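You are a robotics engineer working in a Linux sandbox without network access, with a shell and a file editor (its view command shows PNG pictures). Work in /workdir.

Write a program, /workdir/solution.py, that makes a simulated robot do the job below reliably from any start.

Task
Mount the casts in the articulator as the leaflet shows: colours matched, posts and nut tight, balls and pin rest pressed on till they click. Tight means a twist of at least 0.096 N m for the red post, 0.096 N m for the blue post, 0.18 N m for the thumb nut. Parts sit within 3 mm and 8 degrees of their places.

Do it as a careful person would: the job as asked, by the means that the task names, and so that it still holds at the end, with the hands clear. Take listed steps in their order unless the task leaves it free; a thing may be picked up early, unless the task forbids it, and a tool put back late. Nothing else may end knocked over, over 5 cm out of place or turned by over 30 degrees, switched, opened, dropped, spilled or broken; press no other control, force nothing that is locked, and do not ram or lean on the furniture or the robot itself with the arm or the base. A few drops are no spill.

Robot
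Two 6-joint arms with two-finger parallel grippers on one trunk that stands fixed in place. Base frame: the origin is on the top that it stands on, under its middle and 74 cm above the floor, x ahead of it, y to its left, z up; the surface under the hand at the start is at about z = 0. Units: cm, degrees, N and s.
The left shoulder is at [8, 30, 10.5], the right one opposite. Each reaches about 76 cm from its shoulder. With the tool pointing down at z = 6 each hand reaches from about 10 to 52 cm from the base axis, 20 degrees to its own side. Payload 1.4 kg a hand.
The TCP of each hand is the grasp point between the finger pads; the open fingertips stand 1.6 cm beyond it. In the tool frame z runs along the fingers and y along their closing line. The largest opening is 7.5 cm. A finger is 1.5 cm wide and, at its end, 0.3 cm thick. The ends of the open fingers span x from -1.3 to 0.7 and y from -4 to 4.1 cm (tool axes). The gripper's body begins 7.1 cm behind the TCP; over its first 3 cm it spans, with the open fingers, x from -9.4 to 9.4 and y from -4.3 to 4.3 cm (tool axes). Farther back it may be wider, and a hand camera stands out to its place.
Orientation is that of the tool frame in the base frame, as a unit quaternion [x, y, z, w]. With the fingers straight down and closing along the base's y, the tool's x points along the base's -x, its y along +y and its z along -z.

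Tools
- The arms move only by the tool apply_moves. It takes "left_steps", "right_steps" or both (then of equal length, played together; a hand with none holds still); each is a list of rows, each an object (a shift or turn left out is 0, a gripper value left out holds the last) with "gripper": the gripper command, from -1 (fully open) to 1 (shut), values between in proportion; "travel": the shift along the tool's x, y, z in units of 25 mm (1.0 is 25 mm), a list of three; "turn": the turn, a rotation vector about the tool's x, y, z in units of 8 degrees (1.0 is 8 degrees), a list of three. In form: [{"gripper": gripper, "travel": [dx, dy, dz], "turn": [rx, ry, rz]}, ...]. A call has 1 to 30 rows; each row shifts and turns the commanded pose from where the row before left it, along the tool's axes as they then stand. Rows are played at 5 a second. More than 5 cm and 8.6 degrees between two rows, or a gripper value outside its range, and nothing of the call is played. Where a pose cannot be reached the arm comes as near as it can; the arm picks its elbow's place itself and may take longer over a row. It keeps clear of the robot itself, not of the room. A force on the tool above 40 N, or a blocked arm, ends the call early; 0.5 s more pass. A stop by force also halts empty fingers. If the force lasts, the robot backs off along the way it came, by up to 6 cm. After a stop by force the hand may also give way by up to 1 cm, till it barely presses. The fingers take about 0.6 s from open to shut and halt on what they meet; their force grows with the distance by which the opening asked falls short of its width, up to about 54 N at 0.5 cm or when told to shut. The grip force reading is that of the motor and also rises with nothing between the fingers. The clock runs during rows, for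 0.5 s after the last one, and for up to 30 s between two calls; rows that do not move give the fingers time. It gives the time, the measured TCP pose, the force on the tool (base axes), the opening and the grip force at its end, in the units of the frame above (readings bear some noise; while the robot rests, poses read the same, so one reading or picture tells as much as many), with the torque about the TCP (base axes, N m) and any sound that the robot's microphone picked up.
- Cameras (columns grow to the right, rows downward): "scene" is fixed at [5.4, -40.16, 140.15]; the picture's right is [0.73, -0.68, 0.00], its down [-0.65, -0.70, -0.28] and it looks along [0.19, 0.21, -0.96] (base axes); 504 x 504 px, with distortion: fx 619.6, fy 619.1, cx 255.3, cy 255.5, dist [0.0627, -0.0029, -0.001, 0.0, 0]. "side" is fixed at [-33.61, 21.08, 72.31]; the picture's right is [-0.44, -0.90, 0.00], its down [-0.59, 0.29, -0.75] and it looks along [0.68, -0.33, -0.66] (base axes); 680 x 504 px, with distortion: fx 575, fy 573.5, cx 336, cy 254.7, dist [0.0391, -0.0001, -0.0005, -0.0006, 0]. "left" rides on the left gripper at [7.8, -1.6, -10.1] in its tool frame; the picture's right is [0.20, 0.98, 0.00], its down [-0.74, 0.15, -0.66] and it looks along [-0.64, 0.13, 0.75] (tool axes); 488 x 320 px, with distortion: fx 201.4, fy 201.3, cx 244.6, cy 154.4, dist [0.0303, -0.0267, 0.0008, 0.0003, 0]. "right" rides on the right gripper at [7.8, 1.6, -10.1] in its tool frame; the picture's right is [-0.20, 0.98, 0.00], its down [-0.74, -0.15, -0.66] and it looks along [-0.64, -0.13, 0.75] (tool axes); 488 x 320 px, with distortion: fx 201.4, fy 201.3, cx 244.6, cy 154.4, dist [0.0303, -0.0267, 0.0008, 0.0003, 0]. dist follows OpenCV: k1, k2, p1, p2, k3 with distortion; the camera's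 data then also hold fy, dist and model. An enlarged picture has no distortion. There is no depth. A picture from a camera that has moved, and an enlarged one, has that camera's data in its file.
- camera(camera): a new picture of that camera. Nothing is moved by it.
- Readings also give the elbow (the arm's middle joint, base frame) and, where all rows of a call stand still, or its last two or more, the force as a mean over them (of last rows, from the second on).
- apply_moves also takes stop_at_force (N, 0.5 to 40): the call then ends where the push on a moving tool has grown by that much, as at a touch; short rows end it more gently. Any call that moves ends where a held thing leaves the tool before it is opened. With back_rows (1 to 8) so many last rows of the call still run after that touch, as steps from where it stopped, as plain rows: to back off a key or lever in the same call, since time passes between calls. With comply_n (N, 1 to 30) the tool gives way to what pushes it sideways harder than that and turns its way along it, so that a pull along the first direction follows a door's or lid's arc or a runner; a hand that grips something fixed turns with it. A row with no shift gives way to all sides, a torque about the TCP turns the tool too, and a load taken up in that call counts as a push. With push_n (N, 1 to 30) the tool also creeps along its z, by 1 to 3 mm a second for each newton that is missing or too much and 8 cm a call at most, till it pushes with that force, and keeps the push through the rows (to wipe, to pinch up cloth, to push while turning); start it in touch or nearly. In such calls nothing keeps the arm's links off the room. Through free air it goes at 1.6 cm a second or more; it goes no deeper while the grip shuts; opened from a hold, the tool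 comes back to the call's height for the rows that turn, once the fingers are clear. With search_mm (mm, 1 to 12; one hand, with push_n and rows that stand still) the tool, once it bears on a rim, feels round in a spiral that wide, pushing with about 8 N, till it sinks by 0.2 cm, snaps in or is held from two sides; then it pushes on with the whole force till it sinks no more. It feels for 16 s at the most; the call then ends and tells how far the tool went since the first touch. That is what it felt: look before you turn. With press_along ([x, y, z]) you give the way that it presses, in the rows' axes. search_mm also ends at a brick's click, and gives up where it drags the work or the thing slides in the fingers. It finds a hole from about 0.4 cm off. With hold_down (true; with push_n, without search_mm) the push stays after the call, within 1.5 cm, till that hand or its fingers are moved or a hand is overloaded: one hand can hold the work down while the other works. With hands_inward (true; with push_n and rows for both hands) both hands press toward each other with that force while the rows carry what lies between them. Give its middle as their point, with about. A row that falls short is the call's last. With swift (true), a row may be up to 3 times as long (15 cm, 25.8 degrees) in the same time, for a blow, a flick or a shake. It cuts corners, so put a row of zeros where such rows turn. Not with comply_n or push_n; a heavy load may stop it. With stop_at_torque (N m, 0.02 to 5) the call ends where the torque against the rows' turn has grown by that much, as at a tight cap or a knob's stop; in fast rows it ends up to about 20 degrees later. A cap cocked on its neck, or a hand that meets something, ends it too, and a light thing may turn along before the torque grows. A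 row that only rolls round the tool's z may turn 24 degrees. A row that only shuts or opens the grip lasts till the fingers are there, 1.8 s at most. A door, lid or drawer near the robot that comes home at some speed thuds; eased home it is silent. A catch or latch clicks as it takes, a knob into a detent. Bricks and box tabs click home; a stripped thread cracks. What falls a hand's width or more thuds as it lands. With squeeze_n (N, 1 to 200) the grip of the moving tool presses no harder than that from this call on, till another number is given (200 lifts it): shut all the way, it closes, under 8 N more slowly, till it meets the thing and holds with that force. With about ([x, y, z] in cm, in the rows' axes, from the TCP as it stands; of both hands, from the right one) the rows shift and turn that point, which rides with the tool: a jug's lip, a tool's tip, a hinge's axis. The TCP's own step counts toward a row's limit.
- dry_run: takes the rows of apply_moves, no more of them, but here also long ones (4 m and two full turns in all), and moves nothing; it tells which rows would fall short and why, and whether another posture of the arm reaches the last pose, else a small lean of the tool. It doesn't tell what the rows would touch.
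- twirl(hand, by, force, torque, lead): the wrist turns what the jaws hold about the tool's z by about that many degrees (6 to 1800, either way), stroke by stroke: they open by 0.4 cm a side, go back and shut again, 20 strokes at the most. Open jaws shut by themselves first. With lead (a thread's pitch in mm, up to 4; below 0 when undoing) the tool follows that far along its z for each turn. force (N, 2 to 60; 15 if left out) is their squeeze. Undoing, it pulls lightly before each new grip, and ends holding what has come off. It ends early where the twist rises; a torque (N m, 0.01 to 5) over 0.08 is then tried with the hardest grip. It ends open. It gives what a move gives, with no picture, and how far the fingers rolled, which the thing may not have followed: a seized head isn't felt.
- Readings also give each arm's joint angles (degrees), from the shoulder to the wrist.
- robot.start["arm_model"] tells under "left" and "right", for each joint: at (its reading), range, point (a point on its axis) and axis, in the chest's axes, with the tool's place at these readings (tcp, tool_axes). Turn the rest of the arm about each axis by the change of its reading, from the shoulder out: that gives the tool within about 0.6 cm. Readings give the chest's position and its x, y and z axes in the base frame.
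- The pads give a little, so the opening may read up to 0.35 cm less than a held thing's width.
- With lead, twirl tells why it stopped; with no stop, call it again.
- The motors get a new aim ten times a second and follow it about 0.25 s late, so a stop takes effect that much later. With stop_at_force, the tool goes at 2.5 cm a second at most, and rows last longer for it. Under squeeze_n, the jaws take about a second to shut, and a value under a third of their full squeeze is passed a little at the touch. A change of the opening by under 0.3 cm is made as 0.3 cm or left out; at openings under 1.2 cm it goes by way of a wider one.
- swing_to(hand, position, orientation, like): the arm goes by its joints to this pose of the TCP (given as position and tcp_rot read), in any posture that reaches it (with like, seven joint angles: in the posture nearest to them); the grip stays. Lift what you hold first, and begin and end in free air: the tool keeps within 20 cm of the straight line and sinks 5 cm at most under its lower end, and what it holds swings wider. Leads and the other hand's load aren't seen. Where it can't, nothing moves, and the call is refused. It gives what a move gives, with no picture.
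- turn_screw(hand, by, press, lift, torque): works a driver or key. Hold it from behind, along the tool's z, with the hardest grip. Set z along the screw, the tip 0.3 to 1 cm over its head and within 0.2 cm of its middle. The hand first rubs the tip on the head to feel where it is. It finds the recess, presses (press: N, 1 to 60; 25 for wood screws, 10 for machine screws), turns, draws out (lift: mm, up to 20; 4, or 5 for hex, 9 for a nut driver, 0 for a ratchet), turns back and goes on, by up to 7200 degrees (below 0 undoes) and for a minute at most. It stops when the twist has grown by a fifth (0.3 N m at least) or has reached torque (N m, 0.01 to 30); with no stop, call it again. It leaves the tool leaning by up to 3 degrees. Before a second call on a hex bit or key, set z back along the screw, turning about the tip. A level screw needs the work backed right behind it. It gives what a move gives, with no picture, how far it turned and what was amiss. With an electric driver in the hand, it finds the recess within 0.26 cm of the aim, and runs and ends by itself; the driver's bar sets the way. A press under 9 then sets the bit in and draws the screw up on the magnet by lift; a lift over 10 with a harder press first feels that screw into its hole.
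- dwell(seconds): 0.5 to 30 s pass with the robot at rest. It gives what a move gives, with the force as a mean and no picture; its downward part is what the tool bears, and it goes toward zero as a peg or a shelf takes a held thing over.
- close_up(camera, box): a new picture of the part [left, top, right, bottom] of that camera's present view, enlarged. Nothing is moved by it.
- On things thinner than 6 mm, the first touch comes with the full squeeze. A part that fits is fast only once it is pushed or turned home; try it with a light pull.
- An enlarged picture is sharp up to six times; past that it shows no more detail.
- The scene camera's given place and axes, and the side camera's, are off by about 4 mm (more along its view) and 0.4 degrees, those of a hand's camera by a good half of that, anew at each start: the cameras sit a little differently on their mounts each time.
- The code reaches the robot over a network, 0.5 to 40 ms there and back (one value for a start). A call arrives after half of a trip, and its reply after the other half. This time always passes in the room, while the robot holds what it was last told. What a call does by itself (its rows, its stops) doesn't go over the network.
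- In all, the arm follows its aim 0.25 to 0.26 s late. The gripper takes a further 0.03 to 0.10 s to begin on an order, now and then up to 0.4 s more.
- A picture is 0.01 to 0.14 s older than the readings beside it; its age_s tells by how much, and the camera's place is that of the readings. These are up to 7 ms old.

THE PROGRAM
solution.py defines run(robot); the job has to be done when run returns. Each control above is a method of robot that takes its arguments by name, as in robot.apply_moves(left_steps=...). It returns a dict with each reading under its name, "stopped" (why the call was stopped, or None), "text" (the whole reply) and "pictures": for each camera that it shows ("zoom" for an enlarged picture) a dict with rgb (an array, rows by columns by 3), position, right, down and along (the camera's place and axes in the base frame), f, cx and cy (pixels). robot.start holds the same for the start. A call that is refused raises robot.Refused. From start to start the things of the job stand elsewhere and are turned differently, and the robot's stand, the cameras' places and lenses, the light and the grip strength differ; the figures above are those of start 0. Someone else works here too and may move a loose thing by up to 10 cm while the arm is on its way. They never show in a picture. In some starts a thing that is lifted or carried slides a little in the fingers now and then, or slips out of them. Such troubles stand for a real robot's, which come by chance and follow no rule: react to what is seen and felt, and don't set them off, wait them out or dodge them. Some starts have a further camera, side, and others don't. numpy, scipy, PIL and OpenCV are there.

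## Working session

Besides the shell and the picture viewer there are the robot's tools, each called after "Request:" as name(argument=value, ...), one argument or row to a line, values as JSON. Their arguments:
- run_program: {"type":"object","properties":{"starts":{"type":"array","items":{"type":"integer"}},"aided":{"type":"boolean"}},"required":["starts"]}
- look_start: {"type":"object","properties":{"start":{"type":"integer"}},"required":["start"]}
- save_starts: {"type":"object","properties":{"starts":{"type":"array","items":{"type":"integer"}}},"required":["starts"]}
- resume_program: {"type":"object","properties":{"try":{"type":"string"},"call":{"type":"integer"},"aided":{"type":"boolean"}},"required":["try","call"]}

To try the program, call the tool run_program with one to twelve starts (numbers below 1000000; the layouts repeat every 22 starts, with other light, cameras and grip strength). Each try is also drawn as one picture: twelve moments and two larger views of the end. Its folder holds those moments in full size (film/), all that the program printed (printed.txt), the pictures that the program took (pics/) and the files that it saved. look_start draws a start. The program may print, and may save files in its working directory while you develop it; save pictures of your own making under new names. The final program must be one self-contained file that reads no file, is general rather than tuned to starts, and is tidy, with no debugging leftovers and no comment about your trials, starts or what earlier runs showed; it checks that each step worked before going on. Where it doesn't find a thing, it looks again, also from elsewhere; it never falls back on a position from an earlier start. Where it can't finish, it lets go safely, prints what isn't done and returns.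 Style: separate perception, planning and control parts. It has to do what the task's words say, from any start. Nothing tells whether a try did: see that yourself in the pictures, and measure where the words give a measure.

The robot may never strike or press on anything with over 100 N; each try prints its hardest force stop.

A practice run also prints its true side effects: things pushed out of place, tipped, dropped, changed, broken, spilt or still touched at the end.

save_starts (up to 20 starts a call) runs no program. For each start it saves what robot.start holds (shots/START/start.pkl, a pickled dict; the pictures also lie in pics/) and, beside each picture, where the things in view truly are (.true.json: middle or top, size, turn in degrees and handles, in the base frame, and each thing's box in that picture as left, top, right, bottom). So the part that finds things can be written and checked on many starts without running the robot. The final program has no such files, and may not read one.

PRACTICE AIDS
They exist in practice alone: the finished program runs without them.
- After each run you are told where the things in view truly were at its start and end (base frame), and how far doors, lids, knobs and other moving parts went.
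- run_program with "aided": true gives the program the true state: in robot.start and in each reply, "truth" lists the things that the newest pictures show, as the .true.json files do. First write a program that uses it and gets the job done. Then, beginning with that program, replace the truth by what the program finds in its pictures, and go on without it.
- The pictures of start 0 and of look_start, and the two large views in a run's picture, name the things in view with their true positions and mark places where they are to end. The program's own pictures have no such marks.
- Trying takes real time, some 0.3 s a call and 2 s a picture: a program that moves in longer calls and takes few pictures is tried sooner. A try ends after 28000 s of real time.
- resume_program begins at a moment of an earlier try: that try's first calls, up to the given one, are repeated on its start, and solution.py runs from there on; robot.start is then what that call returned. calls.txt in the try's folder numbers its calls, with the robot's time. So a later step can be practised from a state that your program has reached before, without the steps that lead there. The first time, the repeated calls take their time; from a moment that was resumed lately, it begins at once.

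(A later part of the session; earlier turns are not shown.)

```bash
cd /workdir && cat src/f_planner.py
```

```text
# ======================================================================================
# Planning: grips and moves
# ======================================================================================

PAD = np.array([(x, 0, z) for z in np.arange(1.55, -1.6, -0.1) for x in np.arange(0.55, max(-1.5, 0.9 * z - 1.95), -0.1)])


@dataclass
class Grip:
    """A pose of the tool in a part's frame, the part's width between the pads, and a penalty.

    With a skew the hand comes turned about the upright, and the closing fingers turn the part.
    They also level it, as they always close along a level line.
    """
    pose: np.ndarray
    width: float
    cost: float = 0.0
    spare: float = 1.3
    skew: float = 0.0

    @property
    def opening(self):
        return min(self.width + self.spare, FULL_OPENING)

    def on(self, T):
        """Where the tool goes for this grip on a part at the pose T."""
        tool = T @ self.pose
        levelling = turn_onto(tool[:3, 1], unit(tool[:3, 1] * (1, 1, 0)))
        return turned(tool, rot(self.skew * Z) @ levelling, tool[:3, 3])


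def grips_at(centre, heights, width, yaws=(0,), tilts=range(-50, 51, 10), cost=0.0):
    """Grips whose pads close on an upright line of a part, between two heights.

    At yaw 0 they close along the part's y. A tilt turns the tool about its closing line.
    """
    out = []
    for tilt in tilts:
        lean = DOWN @ rot(tilt * DEG * Y)
        pad = PAD @ lean.T
        lift = heights[0] - pad[:, 2].min()
        ahead = -pad[pad[:, 2] + lift < heights[1] + 0.01, 0].mean() if tilt else 0.0
        out += [Grip(flat_pose(*centre, yaw * DEG) @ pose((ahead, 0, lift), lean), width, cost) for yaw in yaws]
    return out


def side_grips(heights, width):
    """Grips on a round part that lies on its side, with the fingertips just clear of the table."""
    out = []
    for tilt in (45, 50, 55, 60, 70, 80, 90, 100, 110, 120, 130, 135):
        for side in (1, -1):
            lean = DOWN @ rot(side * tilt * DEG * Y)
            pad = PAD @ lean.T
            ahead = -side * (width / 2 - 0.2 - (-side * pad[:, 0]).max())
            touching = pad[np.abs(pad[:, 0] + ahead) < 0.1, 2]
            lift = max(np.mean(heights) - touching.mean(), (heights[0] - pad[:, 2].min()) if tilt < 90 else -np.inf)
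            out.append(Grip(pose((ahead, 0, lift), lean), width, 0.3))
    return out


def end_grips(length):
    """Grips on both ends of a short round part that lies on its side."""
    lying = pose(length / 2 * Z, np.array([-Y, Z, -X]).T)
    return [Grip(lying @ grip.pose, length, 1.0) for grip in grips_at((0, 0), (-0.65, 0.5), length, both_ways(0))]


def tip_presses(centre, radius):
    """Poses in which the nearly shut fingertips bear on a ball, or with radius 0 on a flat top."""
    out = []
    for tilt in range(-20, 21, 5):
        lean = DOWN @ rot(tilt * DEG * Y)
        tip = (-0.5 * np.sign(tilt) * (radius == 0), 0, 1.55 + 0.9 * radius)
        out.append(Grip(pose(centre - lean @ tip, lean), 0.0, abs(tilt) / 10, 0.6))
    return out


def both_ways(*yaws):
    return [yaw + half for yaw in yaws for half in (0, 180)]


def cast_grips(heights):
    return grips_at((0, 0), heights, 5.6, both_ways(0)) + grips_at((0, 1.4), heights, 6.65, both_ways(90), cost=0.5)


def outline_grips(outline, heights):
    """Grips across a flat part, at all the yaws at which its two farthest ends lie opposite each other."""
    out = []
    for yaw in range(0, 360, 10):
        turn = rot(yaw * DEG * Z)[:2, :2]
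        seen = outline @ turn
        ends = np.array([np.average(seen, 0, np.exp(side * seen[:, 1] / 0.1)) for side in (1, -1)])
        offset, width = np.ptp(ends, axis=0)
        if offset < 1.3:
            out += grips_at(turn @ ends.mean(0), heights, width, [yaw], cost=0.5 + offset)
    return out


ANY_YAW = range(0, 360, 15)
GRIPS = {
    "base": grips_at((0, 0.5), (0.5, 1.5), 6.4, both_ways(90)) + grips_at((0, -4), (0.5, 1.5), 6.4, both_ways(90), cost=0.5),
    "red post": grips_at((0, 0), (4.2, 6.7), 1.8, tilts=range(-70, 71, 10)) + side_grips((4.2, 6.7), 1.8),
    "beam": grips_at((0, 0), (0.15, 1.0), 2.2),
    "red ball": grips_at((0, 0), (0.25, 1.3), 1.8) + side_grips((0.15, 1.3), 1.8),
    "green plate": grips_at((0, 0), (0.2, 1.0), 5.6, ANY_YAW),
    "pin rest": grips_at((0, 0), (0.25, 1.2), 3.0),
    "lower cast": cast_grips((0.9, 2.3)),
    "wax bite": grips_at((0, -0.2), (0.15, 1.0), 5.1, both_ways(0)) + grips_at((0, 1.0), (0.15, 1.0), 6.6, both_ways(90), cost=0.5),
    "upper cast": cast_grips((2.0, 3.7)),
    "upper arm": grips_at((0, 2.6), (0.45, 1.2), 2.4, both_ways(90)),
    "incisal pin": grips_at((0, 0), (10.0, 11.6), 1.4, tilts=range(-35, 16, 5))
    + grips_at((0, 0), (10.0, 11.6), 1.4, tilts=(-60, -50, -40, 30, 40, 50), cost=4) + side_grips((10.0, 11.6), 1.4),
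    "thumb nut": grips_at((0, 0), (0.3, 1.6), 2.8),
}
GRIPS.update({"blue post": GRIPS["red post"], "blue ball": GRIPS["red ball"], "orange plate": GRIPS["green plate"]})
OFF_CENTRE_GRIPS = {
    "red ball": end_grips(2.58),
    "blue ball": end_grips(2.58),
    "upper arm": [g for x in (-2.7, 2.7) for g in grips_at((x, 5.78), (0.45, 1.2), 2.4, both_ways(0))],
    "beam": [g for x in (-3.5, 3.5) for g in grips_at((x, 0), (0.15, 1.0), 2.2)],
}
OUTLINE_GRIPS = {"lower cast": outline_grips(CAST, (0.9, 2.3)), "wax bite": outline_grips(BITE, (0.15, 1.0)),
                 "upper cast": outline_grips(CAST, (2.0, 3.7))}
SCREW_GRIPS = {name: grips_at((0, 0), heights, width, tilts=(0, 5, -5, 10, -10, 20, -20, 30, -30, 40, -40, 50, -50)) for name, heights, width in (
    ("red post", (4.2, 6.7), 1.8), ("blue post", (4.2, 6.7), 1.8), ("thumb nut", (0.3, 1.6), 2.8))}
PRESSES = {"red ball": tip_presses(1.88 * Z, 0.7), "blue ball": tip_presses(1.88 * Z, 0.7), "pin rest": tip_presses(1.2 * Z, 0)}


def alike(name, T):
    """The turns about its own z that leave a part at the pose T as it is; on its side, y ends level."""
    if name not in ROUND_PARTS:
        yaws = np.array([0, np.pi][:1 + (name == "beam")])
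    elif lies(T):
        yaws = np.arctan2(T[2, 1], T[2, 0]) + np.array([0, np.pi])
    else:
        yaws = np.array(ANY_YAW) * DEG - yaw_of(T)
    return pose(rotation=rot(yaws[:, None] * Z))


def all_grips(name, T):
    """Every grip on a part at the pose T, also those that only serve to shift it."""
    skews = range(-30, 31, 10) if lies(T) or name not in ROUND_PARTS else [0]
    return OUTLINE_GRIPS.get(name) or [
        replace(g, pose=turn @ g.pose, skew=skew * DEG, spare=g.spare + abs(skew) / 20, cost=g.cost + abs(skew) / 10)
        for turn in alike(name, T) for g in GRIPS[name] + OFF_CENTRE_GRIPS.get(name, []) for skew in skews]


def solid_box(solid, margin):
    """The centre, half sizes and corner radius of a box around a solid."""
    halves = np.ptp(solid.corners, axis=0) / 2
    corners = np.abs(solid.corners - solid.centre)[:, :2]
    rounding = max(r for r in np.linspace(0, halves[:2].min(), 9)
                   if norm(np.maximum(corners - halves[:2] + r, 0)).max() < r + 0.06)
    return solid.centre, halves + margin, rounding + margin


def box_balls(centre, halves, rounding):
    radius = max(halves.min(), 0.6)
    inner = np.maximum(halves - radius, 0)
    places = np.array(list(itertools.product(*(np.linspace(-h, h, int(np.ceil(h / radius)) + 1) for h in inner))))
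    flat = np.maximum(np.abs(places[:, :2]) - halves[:2] + rounding, 0)
    excess = np.maximum(norm(flat) - max(rounding - radius, 0), 0) * (rounding > radius)
    places[:, :2] -= np.sign(places[:, :2]) * unit(flat) * excess[:, None]
    return np.c_[centre + places, np.full(len(places), radius)]


BOXES = {name: [solid_box(s, 0.4 * (name in SCENERY)) for s in shape.solids] for name, shape in SHAPES.items()}
BALLS = {name: np.vstack([box_balls(*box) for box in boxes]) for name, boxes in BOXES.items() if name not in SCENERY}


PARKINGS = np.array([(swing, -22, 106, 75, 90, 0) for swing in (-15, -30, -45)] + [(-60, 15, 80, 60, 90, 0)]) * DEG
CAUTIONS = 0.6, 0.1, -0.4
RELAY_COST = 3.0
SIGHT_LINE = np.linspace((7.8, 0, -10, 0), (3.8, 0, -2.5, 0), 6)


@dataclass
class Leg:
    """One carry: the hand, its grip, the pose to put the part in, and whether that is its seat."""
    side: str
    grip: Grip
    goal: np.ndarray
    cost: float
    last: bool = False


class Planner:
    """Finds postures, routes and grips that keep clear of everything that is known."""

    def __init__(self, belief, finder):
        self.belief, self.finder, self.working = belief, finder, None
        self.passed = np.vstack([arm_balls(hand, side, np.array([hand.joints, PARKINGS[0]]), FULL_OPENING).reshape(-1, 4)
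                                 for side, hand in belief.hands.items()])
        self.guards = {side: Guard(hand.chain, side) for side, hand in belief.hands.items()}
        self.obstacles = [(MAST_POSE @ pose(45 * Z), (2.6, 2.6, 45), 2.6), (pose(), (5.3, 5.3, 5), 5.3), (pose(), (4.3, 4.3, 11), 4.3)]
        self.caution, self.parking = CAUTIONS[0], PARKINGS[0]
        self.restless, self.random = 0.0, np.random.default_rng(0)

    def somehow(self, *plans):
        """What one of these ways of planning finds, as cautiously and with the idle arm as little aside as will do."""
        for self.caution, plan, self.parking in itertools.product(CAUTIONS, plans, PARKINGS):
            found = plan()
            if found is not None:
                return found
        self.caution, self.parking = CAUTIONS[0], PARKINGS[0]
        return None

    def keeps_in(self, side, joints):
        """Whether an arm stays over the table, or where it has been; there is no telling what stands beyond."""
        known = Area(np.vstack([self.finder.table.corners, self.passed[:, :3]]))
        return known.depth(arm_balls(self.belief.hands[side], side, joints, FULL_OPENING)).min() > -2

    def parked(self, side):
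        return self.parking if self.keeps_in(side, self.parking) else PARKINGS[0]

    def held(self, side):
        return [n for n in SHAPES if self.belief.root(n) == side]

    def load(self, side):
        """Balls that fill what a hand holds, in tool axes."""
        loads = [placed_balls(self.belief.frames[n].pose, BALLS[n]) for n in self.held(side)]
        return np.vstack(loads) if loads else None

    def room(self, side, moved=None, parked=False):
        """What one arm has to keep clear of, now or once the other is parked; moved gives other poses for some things."""
        poses = {n: self.belief.pose(n) for n in self.belief.known(SHAPES) if self.belief.root(n) is None}
        poses.update(moved or {})
        boxes = [(T @ pose(centre), halves, rounding) for n, T in poses.items() if T is not None
                 for centre, halves, rounding in BOXES[n]]
        for other, hand in self.belief.hands.items():
            boxes += [(T @ pose(hand.chain.foot), (3.7, 10.1, 6.7), 0.1) for T in (np.eye(4), hand.footing)]
            if other != side:
                boxes.append((pose(hand.chain.foot + (0, 0, 7)), (5.5, 5.5, 8), 5.5))
                balls = arm_balls(hand, other, self.parked(other) if parked else hand.joints, FULL_OPENING)
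                boxes += [(pose(b[:3]), (b[3] + 4,) * 3, b[3] + 4) for b in balls[balls[:, 3] > 0.75][::2]]
        return Room(boxes + self.obstacles)

    def clearance(self, side, room, joints, opening, load=None, table=0.0):
        balls = arm_balls(self.belief.hands[side], side, joints, opening, load)
        balls[..., :LINK_BALLS, 3] += 0.4 + self.caution
        guard = self.guards[side].clearance(joints, opening) - self.caution
        return np.minimum(room.clearance(balls, table), guard)

    def route(self, side, goal, opening):
        """Postures that lead the arm, with what it holds, to the posture goal."""
        hand, room, load = self.belief.hands[side], self.room(side), self.load(side)
        if self.clearance(side, room, goal[None], opening, load)[0] < -0.5:
            raise Trouble(f"something is in the {side} arm's way")

        def draw(random):
            for reach in (0.15, 0.3, 0.5, 0.9, 1.3):
                low, high = np.minimum(hand.joints, goal) - reach, np.maximum(hand.joints, goal) + reach
                yield from hand.chain.within(random.uniform(low, high, (60, 6)), 3 * DEG)

        for margin in (2.5, 1.2):
            route = find_route(hand.joints, goal, lambda q: self.clearance(side, room, q, opening, load), draw, margin)
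            if route is not None:
                return np.array(route)
        raise Trouble(f"the {side} arm finds no free way")

    def eased(self, side, T):
        """The posture for a pose, with the tool leaning outward as far as the wrist needs it."""
        hand = self.belief.hands[side]
        axis = unit(np.cross(T[:3, 3] - hand.chain.foot, Z))
        joints, slack = hand.joints_for(np.array([turned(T, rot(a * DEG * axis), T[:3, 3]) for a in range(0, 50, 3)]))
        return joints[np.argmax(slack > 2 * DEG)] if slack.max() > 2 * DEG else None

    def over(self, side, T, heights, opening):
        """The posture at the first of these heights over a pose that the arm reaches freely, or else at the last."""
        room, load = self.room(side), self.load(side)
        for height in heights:
            joints = self.eased(side, shifted(T, height * Z))
            if joints is not None and self.clearance(side, room, joints[None], opening, load)[0] > 0:
                break
        return joints

    def tool_costs(self, side, tools, openings, room, lift):
        """How bad each pose of the tool is for a hand that comes to it from above; inf where it won't do."""
        hand = self.belief.hands[side]
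        costs = np.full(len(tools), np.inf)
        use = np.flatnonzero(tools[:, 2, 2] < -0.2)
        if not len(use):
            return costs
        ways = [hand.joints_for(shifted(tools[use], height * Z)) for height in (0, lift)]
        slack = np.min([s for _, s in ways], 0)
        for opening in np.unique(openings[use][slack > 1.5 * DEG]):
            pick = np.flatnonzero((slack > 1.5 * DEG) & (openings[use] == opening))
            low, high = (q[pick] for q, _ in ways)
            free = self.clearance(side, room, low, opening, table=0.45)
            for share in (0.5, 1):
                still = free > 0.15
                if still.any():
                    free[still] = np.minimum(free[still], self.clearance(side, room, (low + share * (high - low))[still], opening))
            hidden = 2 * (1.2 - room.clearance(placed_balls(tools[use[pick]], SIGHT_LINE), np.inf)).clip(0, 1.5)
            costs[use[pick]] = np.where(free > 0.15, 0.5 / free.clip(0.1) + 6 * DEG / slack[pick] + hidden, np.inf)
        return costs + np.arccos(-tools[:, 2, 2].clip(-1, 1)) / (40 * DEG)

    def grip_costs(self, side, name, grips, T, lift, among=None):
        """For each grip on a part at the pose T: how bad it is, and the best turn of it about the part."""
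        turns = alike(name, T)
        among = np.arange(len(grips)) if among is None else np.flatnonzero(among)
        tools = T @ turns @ np.array([grips[k].pose for k in among])[:, None]
        openings = np.repeat([grips[k].opening for k in among], len(turns))
        costs = np.full((len(grips), len(turns)), np.inf)
        room = self.room(side, {name: T}, parked=True)
        costs[among] = self.tool_costs(side, tools.reshape(-1, 4, 4), openings, room, lift).reshape(len(among), -1)
        costs += self.restless * self.random.random(costs.shape[0])[:, None]
        return costs.min(1) + [g.cost / 2 for g in grips], turns[costs.argmin(1)]

    def viewpoint(self, side, target, roll, distance=10):
        """A free posture from which a hand's camera sees a point, with the tool rolled by that much."""
        hand, room = self.belief.hands[side], self.room(side, parked=True)
        outward = np.arctan2(*(target - hand.chain.foot)[1::-1])
        for farther, lean in itertools.product((0, 4, 8, 14, 20), (10, 20, 30, 0, 40, 50, -10)):
            R = rot(outward * Z) @ rot(-lean * DEG * Y) @ DOWN @ rot(roll * DEG * Z)
            joints, slack = hand.joints_for(pose(target - R @ (4.9 - 0.29 * (distance + farther), 0, distance + farther), R))
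            if slack > 3 * DEG and self.clearance(side, room, joints[None], FULL_OPENING)[0] > 4 and self.keeps_in(side, joints):
                return joints
        return None

    def aside(self, side, joints, opening):
        """A free posture like this one, but with the camera swung round the tool for a second view."""
        hand = self.belief.hands[side]
        rolls = np.outer(np.array([55, 45, 35]) * DEG, [1, -1]).ravel() * np.sign(hand.joints[5] - joints[5] + 1e-6)
        postures = joints + np.outer(rolls, np.eye(6)[5])
        free = self.clearance(side, self.room(side), postures, opening, self.load(side))
        fine = (free > 1.2) & (hand.chain.slack(postures) > 1.5 * DEG)
        return postures[fine.argmax()] if fine.any() else None

    def approach(self, name, grips):
        """The hand and the grip that come best to just over a part, or None."""
        raised = [replace(g, pose=shifted(g.pose, 0.6 * Z)) for g in grips]
        ways = {side: self.grip_costs(side, name, raised, self.belief.pose(name), 0.5) for side in SIDES}
        side = min(SIDES, key=lambda s: ways[s][0].min() + self.change_cost(s))
        costs, turns = ways[side]
        k = costs.argmin()
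        return (side, replace(grips[k], pose=turns[k] @ grips[k].pose)) if np.isfinite(costs[k]) else None

    def change_cost(self, side):
        return 0.0 if side == self.working else 0.5

    def sweep(self, name, T, grips):
        """The hand, the grip and the angle of the longest clockwise stroke that turns a part at T."""
        yaws = -np.arange(0, 720, 6) * DEG
        turns = pose(rotation=rot(yaws[:, None] * Z))
        strokes = []
        for side, grip in itertools.product(SIDES, grips):
            room = self.room(side, {name: T}, parked=True)
            costs = self.tool_costs(side, T @ turns[:60] @ grip.pose, np.full(60, grip.opening), room, 0.6)
            fine = np.tile(costs < 6, 2)
            for first in np.flatnonzero(fine[:60] & ~np.roll(fine, 1)[:60]):
                count = np.argmin(fine[first:])
                worth = min(count, 34) * (1 - 0.12 * (costs[(first + np.arange(count)) % 60].mean() + self.change_cost(side)))
                first, count = first + max(count - 34, 0) // 2, min(count, 34)
                strokes.append((worth, side, replace(grip, pose=turns[first] @ grip.pose), (count - 1) * 6 * DEG))
        return max(strokes, key=lambda s: s[0])[1:] if strokes else None

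    def handy_rests(self, name, T, sides, near):
        """For each of a few places that these hands reach well: the free poses in which a part at T may be left there."""
        spots = grid_of([(8, -45), (52, 46)], 3.0)
        spots = spots[self.finder.table.depth(spots) > 5 + SHAPES[name].radius]
        rests = pose(level(spots, 0))[:, None] @ resting_poses(name, T)
        balls, free, awkward = placed_balls(rests.reshape(-1, 4, 4), BALLS[name]), np.inf, 0.05 * norm(spots - near[:2])
        for side in sides:
            room, outward = self.room(side, {name: None}, True), spots - self.belief.hands[side].chain.foot[:2]
            free = np.minimum(free, room.clearance(balls, np.inf).reshape(len(spots), -1))
            tools = pose(level(spots, 3), rot(np.arctan2(*outward.T[::-1])[:, None] * Z) @ rot(-10 * DEG * Y) @ DOWN)
            awkward += (np.abs(norm(outward) - 34) + self.tool_costs(side, tools, np.full(len(spots), 5.0), room, 3)) / len(sides)
        order = np.argsort(awkward - 2 * free.mean(1))
        order = order[np.isfinite(awkward[order]) & (free[order].max(1) > 2)]
        return [rests[k][free[k] > 2] for k in order[spread_out(spots[order], 7, 6)]]

    def transfer(self, name, T, goal, lift, drop):
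        """The first leg of a part's way from T to its goal: straight there, or to a rest on the table for a new grip."""
        grips = GRIPS[name]
        takes = {side: self.grip_costs(side, name, grips, T, lift) for side in SIDES}
        gives = {side: self.grip_costs(side, name, grips, goal, drop) for side in SIDES}

        def leg(side, take, give, to):
            costs = take[0] + give[0]
            k = costs.argmin()
            grip = replace(grips[k], pose=take[1][k] @ grips[k].pose)
            return Leg(side, grip, to @ give[1][k] @ inverse(take[1][k]), costs[k], to is goal)

        plans = [[leg(side, takes[side], gives[side], goal)] for side in SIDES]

        def cost(plan):
            return sum(one.cost for one in plan) + RELAY_COST * (len(plan) - 1) + self.change_cost(plan[0].side)

        for first, second in sorted(itertools.product(SIDES, SIDES), key=lambda p: takes[p[0]][0].min() + gives[p[1]][0].min()):
            floor = takes[first][0].min() + gives[second][0].min() + RELAY_COST + 2
            if min(map(cost, plans)) <= floor + 1:
                break
            for rests in self.handy_rests(name, T, {first, second}, goal[:3, 3]):
                if min(map(cost, plans)) <= floor + 1:
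                    break
                for rest in rests:
                    put = self.grip_costs(first, name, grips, rest, 1.5, np.isfinite(takes[first][0]))
                    if np.isfinite(put[0].min()):
                        again = self.grip_costs(second, name, grips, rest, 1.5, np.isfinite(gives[second][0]))
                        plans.append([leg(first, takes[first], put, rest), leg(second, again, gives[second], goal)])
        best = min(plans, key=cost)
        return best[0] if np.isfinite(cost(best)) else None

    def put_away(self, side, name, grip, fall=0.0):
        """Legs that take a part in this grip to handy places on the table, or so little over it; the best first."""
        T, room, legs = self.belief.pose(name), self.room(side, {name: None}, True), []
        for rest in itertools.chain(*self.handy_rests(name, T, [side], T[:3, 3])):
            rests = rest @ alike(name, np.eye(4))
            costs = self.tool_costs(side, shifted(rests @ grip.pose, fall * Z), np.full(len(rests), grip.opening), room, 1.5)
            costs[np.abs((rests @ grip.pose)[:, 2, 1]) > 0.14] = np.inf
            legs.append(Leg(side, grip, rests[costs.argmin()], costs.min()))
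        return sorted((leg for leg in legs if np.isfinite(leg.cost)), key=lambda leg: leg.cost)

    def bring_nearer(self, name, T, goal, lift, drop):
        """A leg that takes a part, by whatever grip reaches it, to a place from where it can go on; or None."""
        grips, own = all_grips(name, T), {name: None if name in OUTLINE_GRIPS else T}
        tools, openings = np.array([g.on(T) for g in grips]), np.array([g.opening for g in grips])
        costs = np.array([self.tool_costs(side, tools, openings, self.room(side, own, True), lift) for side in SIDES])
        costs += [g.cost + self.restless * self.random.random() for g in grips]
        best = zip(*np.unravel_index(np.argsort(costs, None)[:min(np.isfinite(costs).sum(), 3)], costs.shape))
        legs = (leg for hand, k in best for leg in self.put_away(SIDES[hand], name, grips[k])[:24:2])
        return next((leg for leg in legs if self.transfer(name, leg.goal, goal, 1.5, drop)), None)

    def room_for_posts(self):
        """Where a stud is too near an arm's foot to screw a post on: a leg that slides the base a little. Else None."""
        T, feet = self.belief.pose("base"), np.array([hand.chain.foot for hand in self.belief.hands.values()])

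        def room_at(B):
            return norm(carry(B, np.array([step.seat for step in STEPS[:2]]))[:, None] - feet).min()

        if room_at(T) > 12.5:
            return None
        middle, room = point(T, SHAPES["base"].centre), self.room("left", {"base": None}, True)
        goals = [shifted(turned(T, rot(yaw * DEG * Z), middle), shift)
                 for shift in level(np.vstack([circle(3.4)[::2], circle(2)[::5]]), 0) for yaw in range(-18, 19, 6)]
        for goal in sorted(goals, key=room_at, reverse=True)[:40]:
            if room.clearance(placed_balls(between(T, goal, (0.5, 1)), BALLS["base"]), np.inf).min() > 0.8:
                leg = self.somehow(lambda: self.transfer("base", T, goal, 1.5, 1.5))
                if leg and leg.last:
                    return leg
        return None

    def next_leg(self, step, seat):
        task = step.name, self.belief.pose(step.name), seat, step.lift, step.entry + 0.7
        return self.somehow(lambda: self.transfer(*task), lambda: self.bring_nearer(*task))


def spread_out(spots, apart, count):
    """The numbers of the first few spots that lie this far apart."""
    out = []
    for k, spot in enumerate(spots):
        if len(out) < count and (norm(spots[out] - spot) >= apart).all():
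            out.append(k)
    return out


def resting_poses(name, T):
    """The poses in which a part that is now at T may be left on the table, with its middle over the origin."""
    yaws = np.arange(0, 360, 45) * DEG
    count = 0 if name == "incisal pin" else 1 if name in ROUND_PARTS else 4 if name == "beam" else 8
    standing = [flat_pose(0, 0, yaw) for yaw in yaws[:count]]
    may_lie = name == "incisal pin" or lies(T) and name in ROUND_PARTS
    return np.array(standing + [lying_pose(name, 0, 0, yaw) for yaw in yaws if may_lie])
```

```bash
cd /workdir && cat src/c_belief.py src/c_weyes.py
```

```text
# ======================================================================================
# Perception: one joint belief about the arms' errors and the places of things
# ======================================================================================


def spread(shift, turn):
    """The covariance of a small step with these standard deviations (cm; degrees)."""
    return np.diag(np.r_[np.broadcast_to(shift, 3), np.broadcast_to(turn, 3) * DEG] ** 2)


def reading_pose(reading, side):
    return pose(reading[f"{side}_position"], Rotation.from_quat(reading[f"{side}_tcp_rot"]).as_matrix())


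def read_joints(chain, reading, side):
    """An arm's joint angles; the tool's pose tells them more finely than their own readings do."""
    rough, fine = np.array(reading[f"{side}_joint angles"])[JOINTS] * DEG, chain.solve(reading_pose(reading, side))[0]
    return fine if np.abs(fine - rough).max() < 4 * DEG else rough


class HandError:
    """How a hand's true pose differs from its reading.

    The values are a shift and a lean of the arm's foot, then for each joint an offset, its give
    under the arm's weight and a wandering rest. Play in the gears is followed from the readings.
    """
    GIVE = np.array([0, 0.045, 0.045, 0.3, 0.5, 0]) * DEG
    WANDER = np.array([0.07, 0.06, 0.08, 0.15, 0.13, 0.15]) * DEG
    PRIOR = np.r_[1.1, 0.9, 0.5, np.array([0.7, 0.7, 0.7, 0.6, 0.6, 3.0, 3.0, 3.5]) * DEG, 0.5 * GIVE, WANDER]
    PLAY = np.array([0.12, 0, 0, 0.04, 0.05, 0.02]) * DEG

    def __init__(self, chain, at, joints):
        self.chain, self.at, self.values = chain, at, np.zeros(len(self.PRIOR))
        self.wandering = slice(at.stop - 6, at.stop)
        self.joints, self.play = joints, np.zeros(6)

    @property
    def footing(self):
        return shifted(turned(np.eye(4), rot(np.r_[self.values[3:5], 0]), self.chain.foot), self.values[:3])

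    def joint_errors(self, joints):
        offsets, give, wander = self.values[5:].reshape(3, 6)
        return offsets + (self.GIVE + give) * self.chain.torques(joints) + wander

    def true_pose(self, joints):
        return self.footing @ self.chain.forward(joints + self.joint_errors(joints))

    def joints_for(self, T):
        """The joint readings at which the hand is truly at T, and the room left in their range."""
        joints, slack = self.chain.solve(inverse(self.footing) @ T)
        joints = joints - self.joint_errors(joints - self.values[5:11])
        return joints, np.where(slack < -0.9, slack, self.chain.slack(joints))

    @property
    def pose(self):
        return self.true_pose(self.joints + self.play)

    def slope(self):
        """How a step of the true pose, in its own axes, depends on the values."""
        T = self.pose
        of_foot = adjoint(inverse(shifted(T, -self.chain.foot)))[:, :5]
        rates = self.chain.rates(self.joints + self.joint_errors(self.joints))
        rates = np.vstack([T[:3, :3].T @ rates[:3], T[:3, :3].T @ rates[3:]])
        return np.hstack([of_foot, rates, rates * self.chain.torques(self.joints), rates])


@dataclass
class Frame:
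    """A thing or a camera: its pose in its parent's frame, and its place in the covariance."""
    parent: str
    pose: np.ndarray
    at: slice


class Belief:
    """A Kalman filter over frames that hang on the room (None), on a hand or on each other."""

    def __init__(self):
        self.covariance = np.zeros((0, 0))
        self.frames, self.hands = {}, {}

    def _grow(self, count):
        self.covariance = np.pad(self.covariance, (0, count))
        return slice(len(self.covariance) - count, len(self.covariance))

    def _reset(self, at, covariance):
        self.covariance[at], self.covariance[:, at] = 0, 0
        self.covariance[at, at] = covariance

    def add_hand(self, side, chain, reading):
        hand = self.hands[side] = HandError(chain, self._grow(len(HandError.PRIOR)), read_joints(chain, reading, side))
        self._reset(hand.at, np.diag(hand.PRIOR ** 2))

    def put(self, name, parent, T, covariance):
        """Say anew where a frame is in its parent, forgetting what was known of it."""
        at = self.frames[name].at if name in self.frames else self._grow(6)
        self.frames[name] = Frame(parent, T, at)
        self._reset(at, covariance)

    def lose(self, name):
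        """Forget where a thing is. Till it is found again it lies far under the floor, with all that rides on it."""
        self.put(name, None, pose(-1000 * Z), np.zeros((6, 6)))

    def known(self, names):
        return [name for name in names if self.pose(name)[2, 3] > -100]

    def loosen(self, name, covariance):
        at = self.frames[name].at
        self.covariance[at, at] += covariance

    def _fade(self, at, kept, covariance):
        self.covariance[at] *= kept
        self.covariance[:, at] *= kept
        self.covariance[at, at] += (1 - kept ** 2) * covariance

    def fade(self, name, kept, covariance):
        """Let a frame's small offset from its parent partly give way to a new, unknown one."""
        frame = self.frames[name]
        frame.pose = nudge(kept * step_of(frame.pose))
        self._fade(frame.at, kept, covariance)

    def stir(self, name, shift, turn):
        """Allow for a slide and a spin of a thing on what it rests on (cm; degrees)."""
        level_axes = adjoint(pose(rotation=self.pose(name)[:3, :3].T))
        self.loosen(name, level_axes @ spread((shift, shift, 0), (0, 0, turn)) @ level_axes.T)

    def shake(self, side, turn):
        """Allow for a bend of each joint of an arm by about this many degrees."""
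        at = self.hands[side].wandering
        self.covariance[at, at] += (turn * DEG) ** 2 * np.eye(6)

    def hang(self, name, parent):
        """Let a frame ride with another parent from now on."""
        T, slope = self.relative(name, parent)
        frame = self.frames[name]
        self.covariance[frame.at] = slope @ self.covariance
        self.covariance[:, frame.at] = self.covariance @ slope.T
        frame.parent, frame.pose = parent, T

    def follow(self, side, reading):
        """Take a hand's new reading."""
        hand = self.hands[side]
        joints = read_joints(hand.chain, reading, side)
        way = norm((joints - hand.joints) * JOINT_WEIGHTS)
        hand.play = np.clip(hand.play - (joints - hand.joints), -hand.PLAY, hand.PLAY)
        hand.joints = joints
        kept = np.exp(-(way + min(10 * way, 2)) / 20)
        hand.values[-6:] *= kept
        self._fade(hand.wandering, kept, np.diag(hand.WANDER ** 2))

    def root(self, name):
        """The hand that a frame rides with, or None."""
        return self.root(self.frames[name].parent) if name in self.frames else name

    def pose(self, name):
        if name is None or name in self.hands:
            return self.hands[name].pose if name else np.eye(4)
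        return self.pose(self.frames[name].parent) @ self.frames[name].pose

    def _slope(self, name):
        slope = np.zeros((6, len(self.covariance)))
        if name in self.hands:
            slope[:, self.hands[name].at] = self.hands[name].slope()
        elif name is not None:
            frame = self.frames[name]
            slope = adjoint(inverse(frame.pose)) @ self._slope(frame.parent)
            slope[:, frame.at] = np.eye(6)
        return slope

    def relative(self, name, other):
        """A frame's pose in another, and how a step of it depends on the filter's state."""
        T = inverse(self.pose(other)) @ self.pose(name)
        return T, self._slope(name) - adjoint(inverse(T)) @ self._slope(other)

    def expect(self, names, other):
        """The poses of frames in another, and their joint covariance."""
        poses, slopes = zip(*(self.relative(name, other) for name in names))
        return poses, np.vstack(slopes) @ self.covariance @ np.vstack(slopes).T

    def surprise(self, name, other, T, information, gradient):
        """A finding's squared distance from what was expected, in standard deviations."""
        (expected,), covariance = self.expect([name], other)
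        off = step_of(inverse(expected) @ T)
        return off @ np.linalg.solve(np.eye(6) + information @ covariance, information @ off + 2 * gradient)

    def absorb(self, findings):
        """Take in findings (name, other frame, pose in it, information, gradient)."""
        information = block_diag(*(f[3] for f in findings))
        gradient = np.concatenate([f[4] for f in findings])
        taken = np.zeros(len(self.covariance))
        for _ in range(3):
            poses, slopes = zip(*(self.relative(*f[:2]) for f in findings))
            slope = np.vstack(slopes)
            off = np.concatenate([step_of(inverse(f[2]) @ T) for f, T in zip(findings, poses)])
            shared = self.covariance @ slope.T
            gain = np.linalg.solve(np.eye(len(off)) + slope @ shared @ information, shared.T).T
            step = gain @ (gradient + information @ (slope @ taken - off)) - taken
            taken += step
            for hand in self.hands.values():
                hand.values += step[hand.at]
            for frame in self.frames.values():
                frame.pose = frame.pose @ nudge(step[frame.at])
        self.covariance -= gain @ information @ shared.T
        self.covariance = (self.covariance + self.covariance.T) / 2

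    def insist(self, name, other, T, shift, turn):
        """Take in that a frame is at T in another, within these deviations (cm; degrees)."""
        self.absorb([(name, other, T, np.diag(1 / spread(shift, turn).diagonal()), np.zeros(6))])


# ======================================================================================
# Perception: looking at known things
# ======================================================================================

SIDES = ("left", "right")
SURE_MATCH = 0.58
SURPRISING = 20
MAST_POSE = pose((0, 0, 9), rot(-19 * DEG * Y))
MAST = Blob(np.array([(0, 0, 2, 5.2), (0, 0, 7, 4.2)] + [(*point(MAST_POSE, k * Z), 2.2) for k in range(0, 90, 2)]))


class Eyes:
    """Takes enlarged pictures, fits the things in them and hands the result to the belief."""

    def __init__(self, robot, belief):
        self.robot, self.belief = robot, belief
        self.lenses = {name: Picture(robot.start["pictures"][name]) for name in SIDES + ("scene",)}
        self.openings = {side: robot.start[f"{side}_grip_width"] for side in SIDES}
        self.viewpoints, self.random = {}, np.random.default_rng(0)
        belief.put("scene camera", None, self.lenses["scene"].read_pose, spread((0.35, 0.35, 0.6), 0.35))
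        for side in SIDES:
            mount = inverse(reading_pose(robot.start, side)) @ self.lenses[side].read_pose
            belief.put(f"{side} camera", side, mount, spread((0.22, 0.22, 0.3), 0.3))

    def picture(self, camera, points, margin):
        """An enlarged picture around points of the room, with a margin in cm."""
        lens = self.lenses[camera]
        seen = carry(inverse(self.belief.pose(f"{camera} camera")), points)
        pixels = lens.project(seen).clip(0, lens.size)
        reach = (pixels.max(0) - pixels.min(0)) / 2 + margin * lens.focal / max(np.median(seen[:, 2]), 5)
        half = lens.size / 2 * np.clip((2 * reach / lens.size).max(), 1 / 6, 0.995)
        middle = np.clip((pixels.max(0) + pixels.min(0)) / 2, half + 0.1, lens.size - half - 0.1)
        reply = self.robot.close_up(camera=camera, box=np.r_[middle - half, middle + half].tolist())
        return Picture(reply["pictures"]["zoom"])

    def whole_picture(self, camera):
        reply = self.robot.close_up(camera=camera, box=[0, 0, *self.lenses[camera].size.tolist()])
        return Picture(reply["pictures"]["zoom"])

    def look(self, camera, names, focus=None):
        """Look at the named things, or at points of them; returns how well each one matched."""
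        if focus is None:
            focus = np.vstack([carry(self.belief.pose(n), SHAPES[n].corners) for n in names])
        doubt = np.sqrt(self.belief.expect(names, f"{camera} camera")[1].diagonal().reshape(-1, 6)[:, :3].sum(1).max())
        return self.study(self.picture(camera, focus, 0.7 + 2.5 * doubt), camera, names)

    def see_fingers(self, side):
        """Learn how a hand's camera sits on its mount from where the fingertips show."""
        belief, frame, shape = self.belief, f"{side} camera", fingertips(self.openings[side])
        picture = self.picture(side, carry(belief.pose(side), shape.points), 1.0)
        poses, covariance = belief.expect([side], frame)
        fit, = fit_shapes(picture, [shape], poses, covariance + spread(0.15, 0.3), groups=[[0]])
        finding = side, frame, fit.pose, np.linalg.inv(spread(0.07, 1.5)), np.zeros(6)
        if fit.match > SURE_MATCH and belief.surprise(*finding) < SURPRISING:
            belief.absorb([finding])
        return fit

    def arms_in(self, camera):
        """What hides things from a camera: the arms' shapes, with their poses in its frame."""
        back = inverse(self.belief.pose(f"{camera} camera"))
        shapes = [(hand_shape(self.openings[side]), back @ self.belief.pose(side)) for side in SIDES]
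        shapes.append((MAST, back))
        for side, hand in self.belief.hands.items():
            if side != camera:
                balls = arm_balls(hand, side, hand.joints, self.openings[side])
                shapes.append((Blob(balls[(balls[:, 3] > 1.4) | (balls[:, 3] == 0.9)] + (0, 0, 0, 0.3)), back))
        return shapes

    def study(self, picture, camera, names):
        fits = self.fit(picture, camera, names)
        self.absorb(camera, fits, names[0])
        return fits

    def fit(self, picture, camera, names):
        """Fit the named things, and the other parts in view, to a picture."""
        belief, frame = self.belief, f"{camera} camera"
        back = inverse(belief.pose(frame))
        known = {n: back @ belief.pose(n) for n in belief.known(SHAPES)}
        fitted = [n for n, T in known.items() if n in names or n not in SCENERY and shows(picture, SHAPES[n], T)]
        fitted = sorted(fitted, key=lambda n: (n not in names, -SHAPES[n].radius))[:max(len(names), 7)]
        others = self.arms_in(camera) + [(SHAPES[n], T) for n, T in known.items() if n not in fitted]
        shapes, (poses, covariance) = [SHAPES[n] for n in fitted], belief.expect(fitted, frame)
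        covariance = covariance + block_diag(*map(leeway, shapes, poses))
        named = [k for k, n in enumerate(fitted) if n in names]
        groups = [[k for k, n in enumerate(fitted) if belief.root(n) != camera]] + [[k] for k in named]
        best = None
        for widen, scatter in self._searches(covariance):
            doubt = widen ** 2 * covariance
            start = scatter * self.random.multivariate_normal(np.zeros(len(doubt)), doubt, check_valid="ignore", method="eigh")
            fits = fit_shapes(picture, shapes, poses, doubt, others, groups, start)
            score = sum(f.length * (f.match - 0.3) for f in fits) / (1 + 0.04 * widen)
            if best is None or score > best[0]:
                best = score, fits
            if all(best[1][k].match > SURE_MATCH or best[1][k].length < 12 * (k > 0) for k in named):
                break
        return dict(zip(fitted, best[1]))

    @staticmethod
    def _searches(covariance):
        """For each search in turn: how much wider than the doubt it is, and how far off it sets out."""
        turn = np.sqrt(covariance.diagonal().reshape(-1, 6)[:, 3:].sum(1).max())
        count = 10 if turn > 4.5 * DEG else 3 if turn > 3 * DEG else 0
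        return [(1, 0), (3, 0)] + [(1, 0.8)] * count

    def absorb(self, camera, fits, subject):
        """Hand fits to the belief. Like views err alike, so each thing has an image that is a little off it.

        A surprising fit counts only for the subject of the look and for things that plainly match.
        """
        belief, frame, findings = self.belief, f"{camera} camera", {}
        fits = {name: fit for name, fit in fits.items() if fit.good}
        for name, fit in fits.items():
            image, eye = f"{name} as {camera} sees it", inverse(fit.pose)[:3, 3]
            if image not in belief.frames:
                belief.put(image, name, np.eye(4), np.zeros((6, 6)))
            change = norm(eye - self.viewpoints.get(image, -1e3 * eye)) / norm(eye - SHAPES[name].centre)
            self.viewpoints[image] = eye
            offness = np.linalg.inv(fit.information / 4 + np.linalg.inv(leeway(SHAPES[name], fit.pose)))
            belief.fade(image, 0.97 * np.exp(-change / 0.6), offness)
            findings[name] = image, frame, fit.pose, fit.information, fit.gradient
        for name, fit in fits.items():
            plain = fit.match > SURE_MATCH and (name == subject or belief.frames[name].parent is None and fit.length > 8)
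            for size in 0.05 * 1.6 ** np.arange(8):
                if belief.surprise(*findings[name]) < SURPRISING:
                    break
                if not plain:
                    del findings[name]
                    break
                if belief.frames[name].parent or lies(belief.pose(name)):
                    belief.loosen(name, spread(size, 12 * size))
                else:
                    belief.stir(name, size, 4 * size)
                if camera in SIDES and belief.frames[name].parent is None:
                    belief.shake(camera, size)
        if findings:
            belief.absorb(list(findings.values()))


def leeway(shape, T):
    """How far off a shape at the pose T in a camera's frame may seem to be; most of all in its distance."""
    sight = inverse(T)[:3, 3] - shape.centre
    covariance = spread(0.06, 0.07 / shape.radius / DEG)
    covariance[:3, :3] += np.outer(sight, sight) * (0.06 / shape.radius) ** 2
    about_centre = adjoint(pose(shape.centre))
    return about_centre @ covariance @ about_centre.T


def shows(picture, shape, T):
    corners = carry(T, shape.corners[::3])
    return (picture.inside(picture.project(corners)) & (corners[:, 2] > 3)).mean() > 0.15
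```

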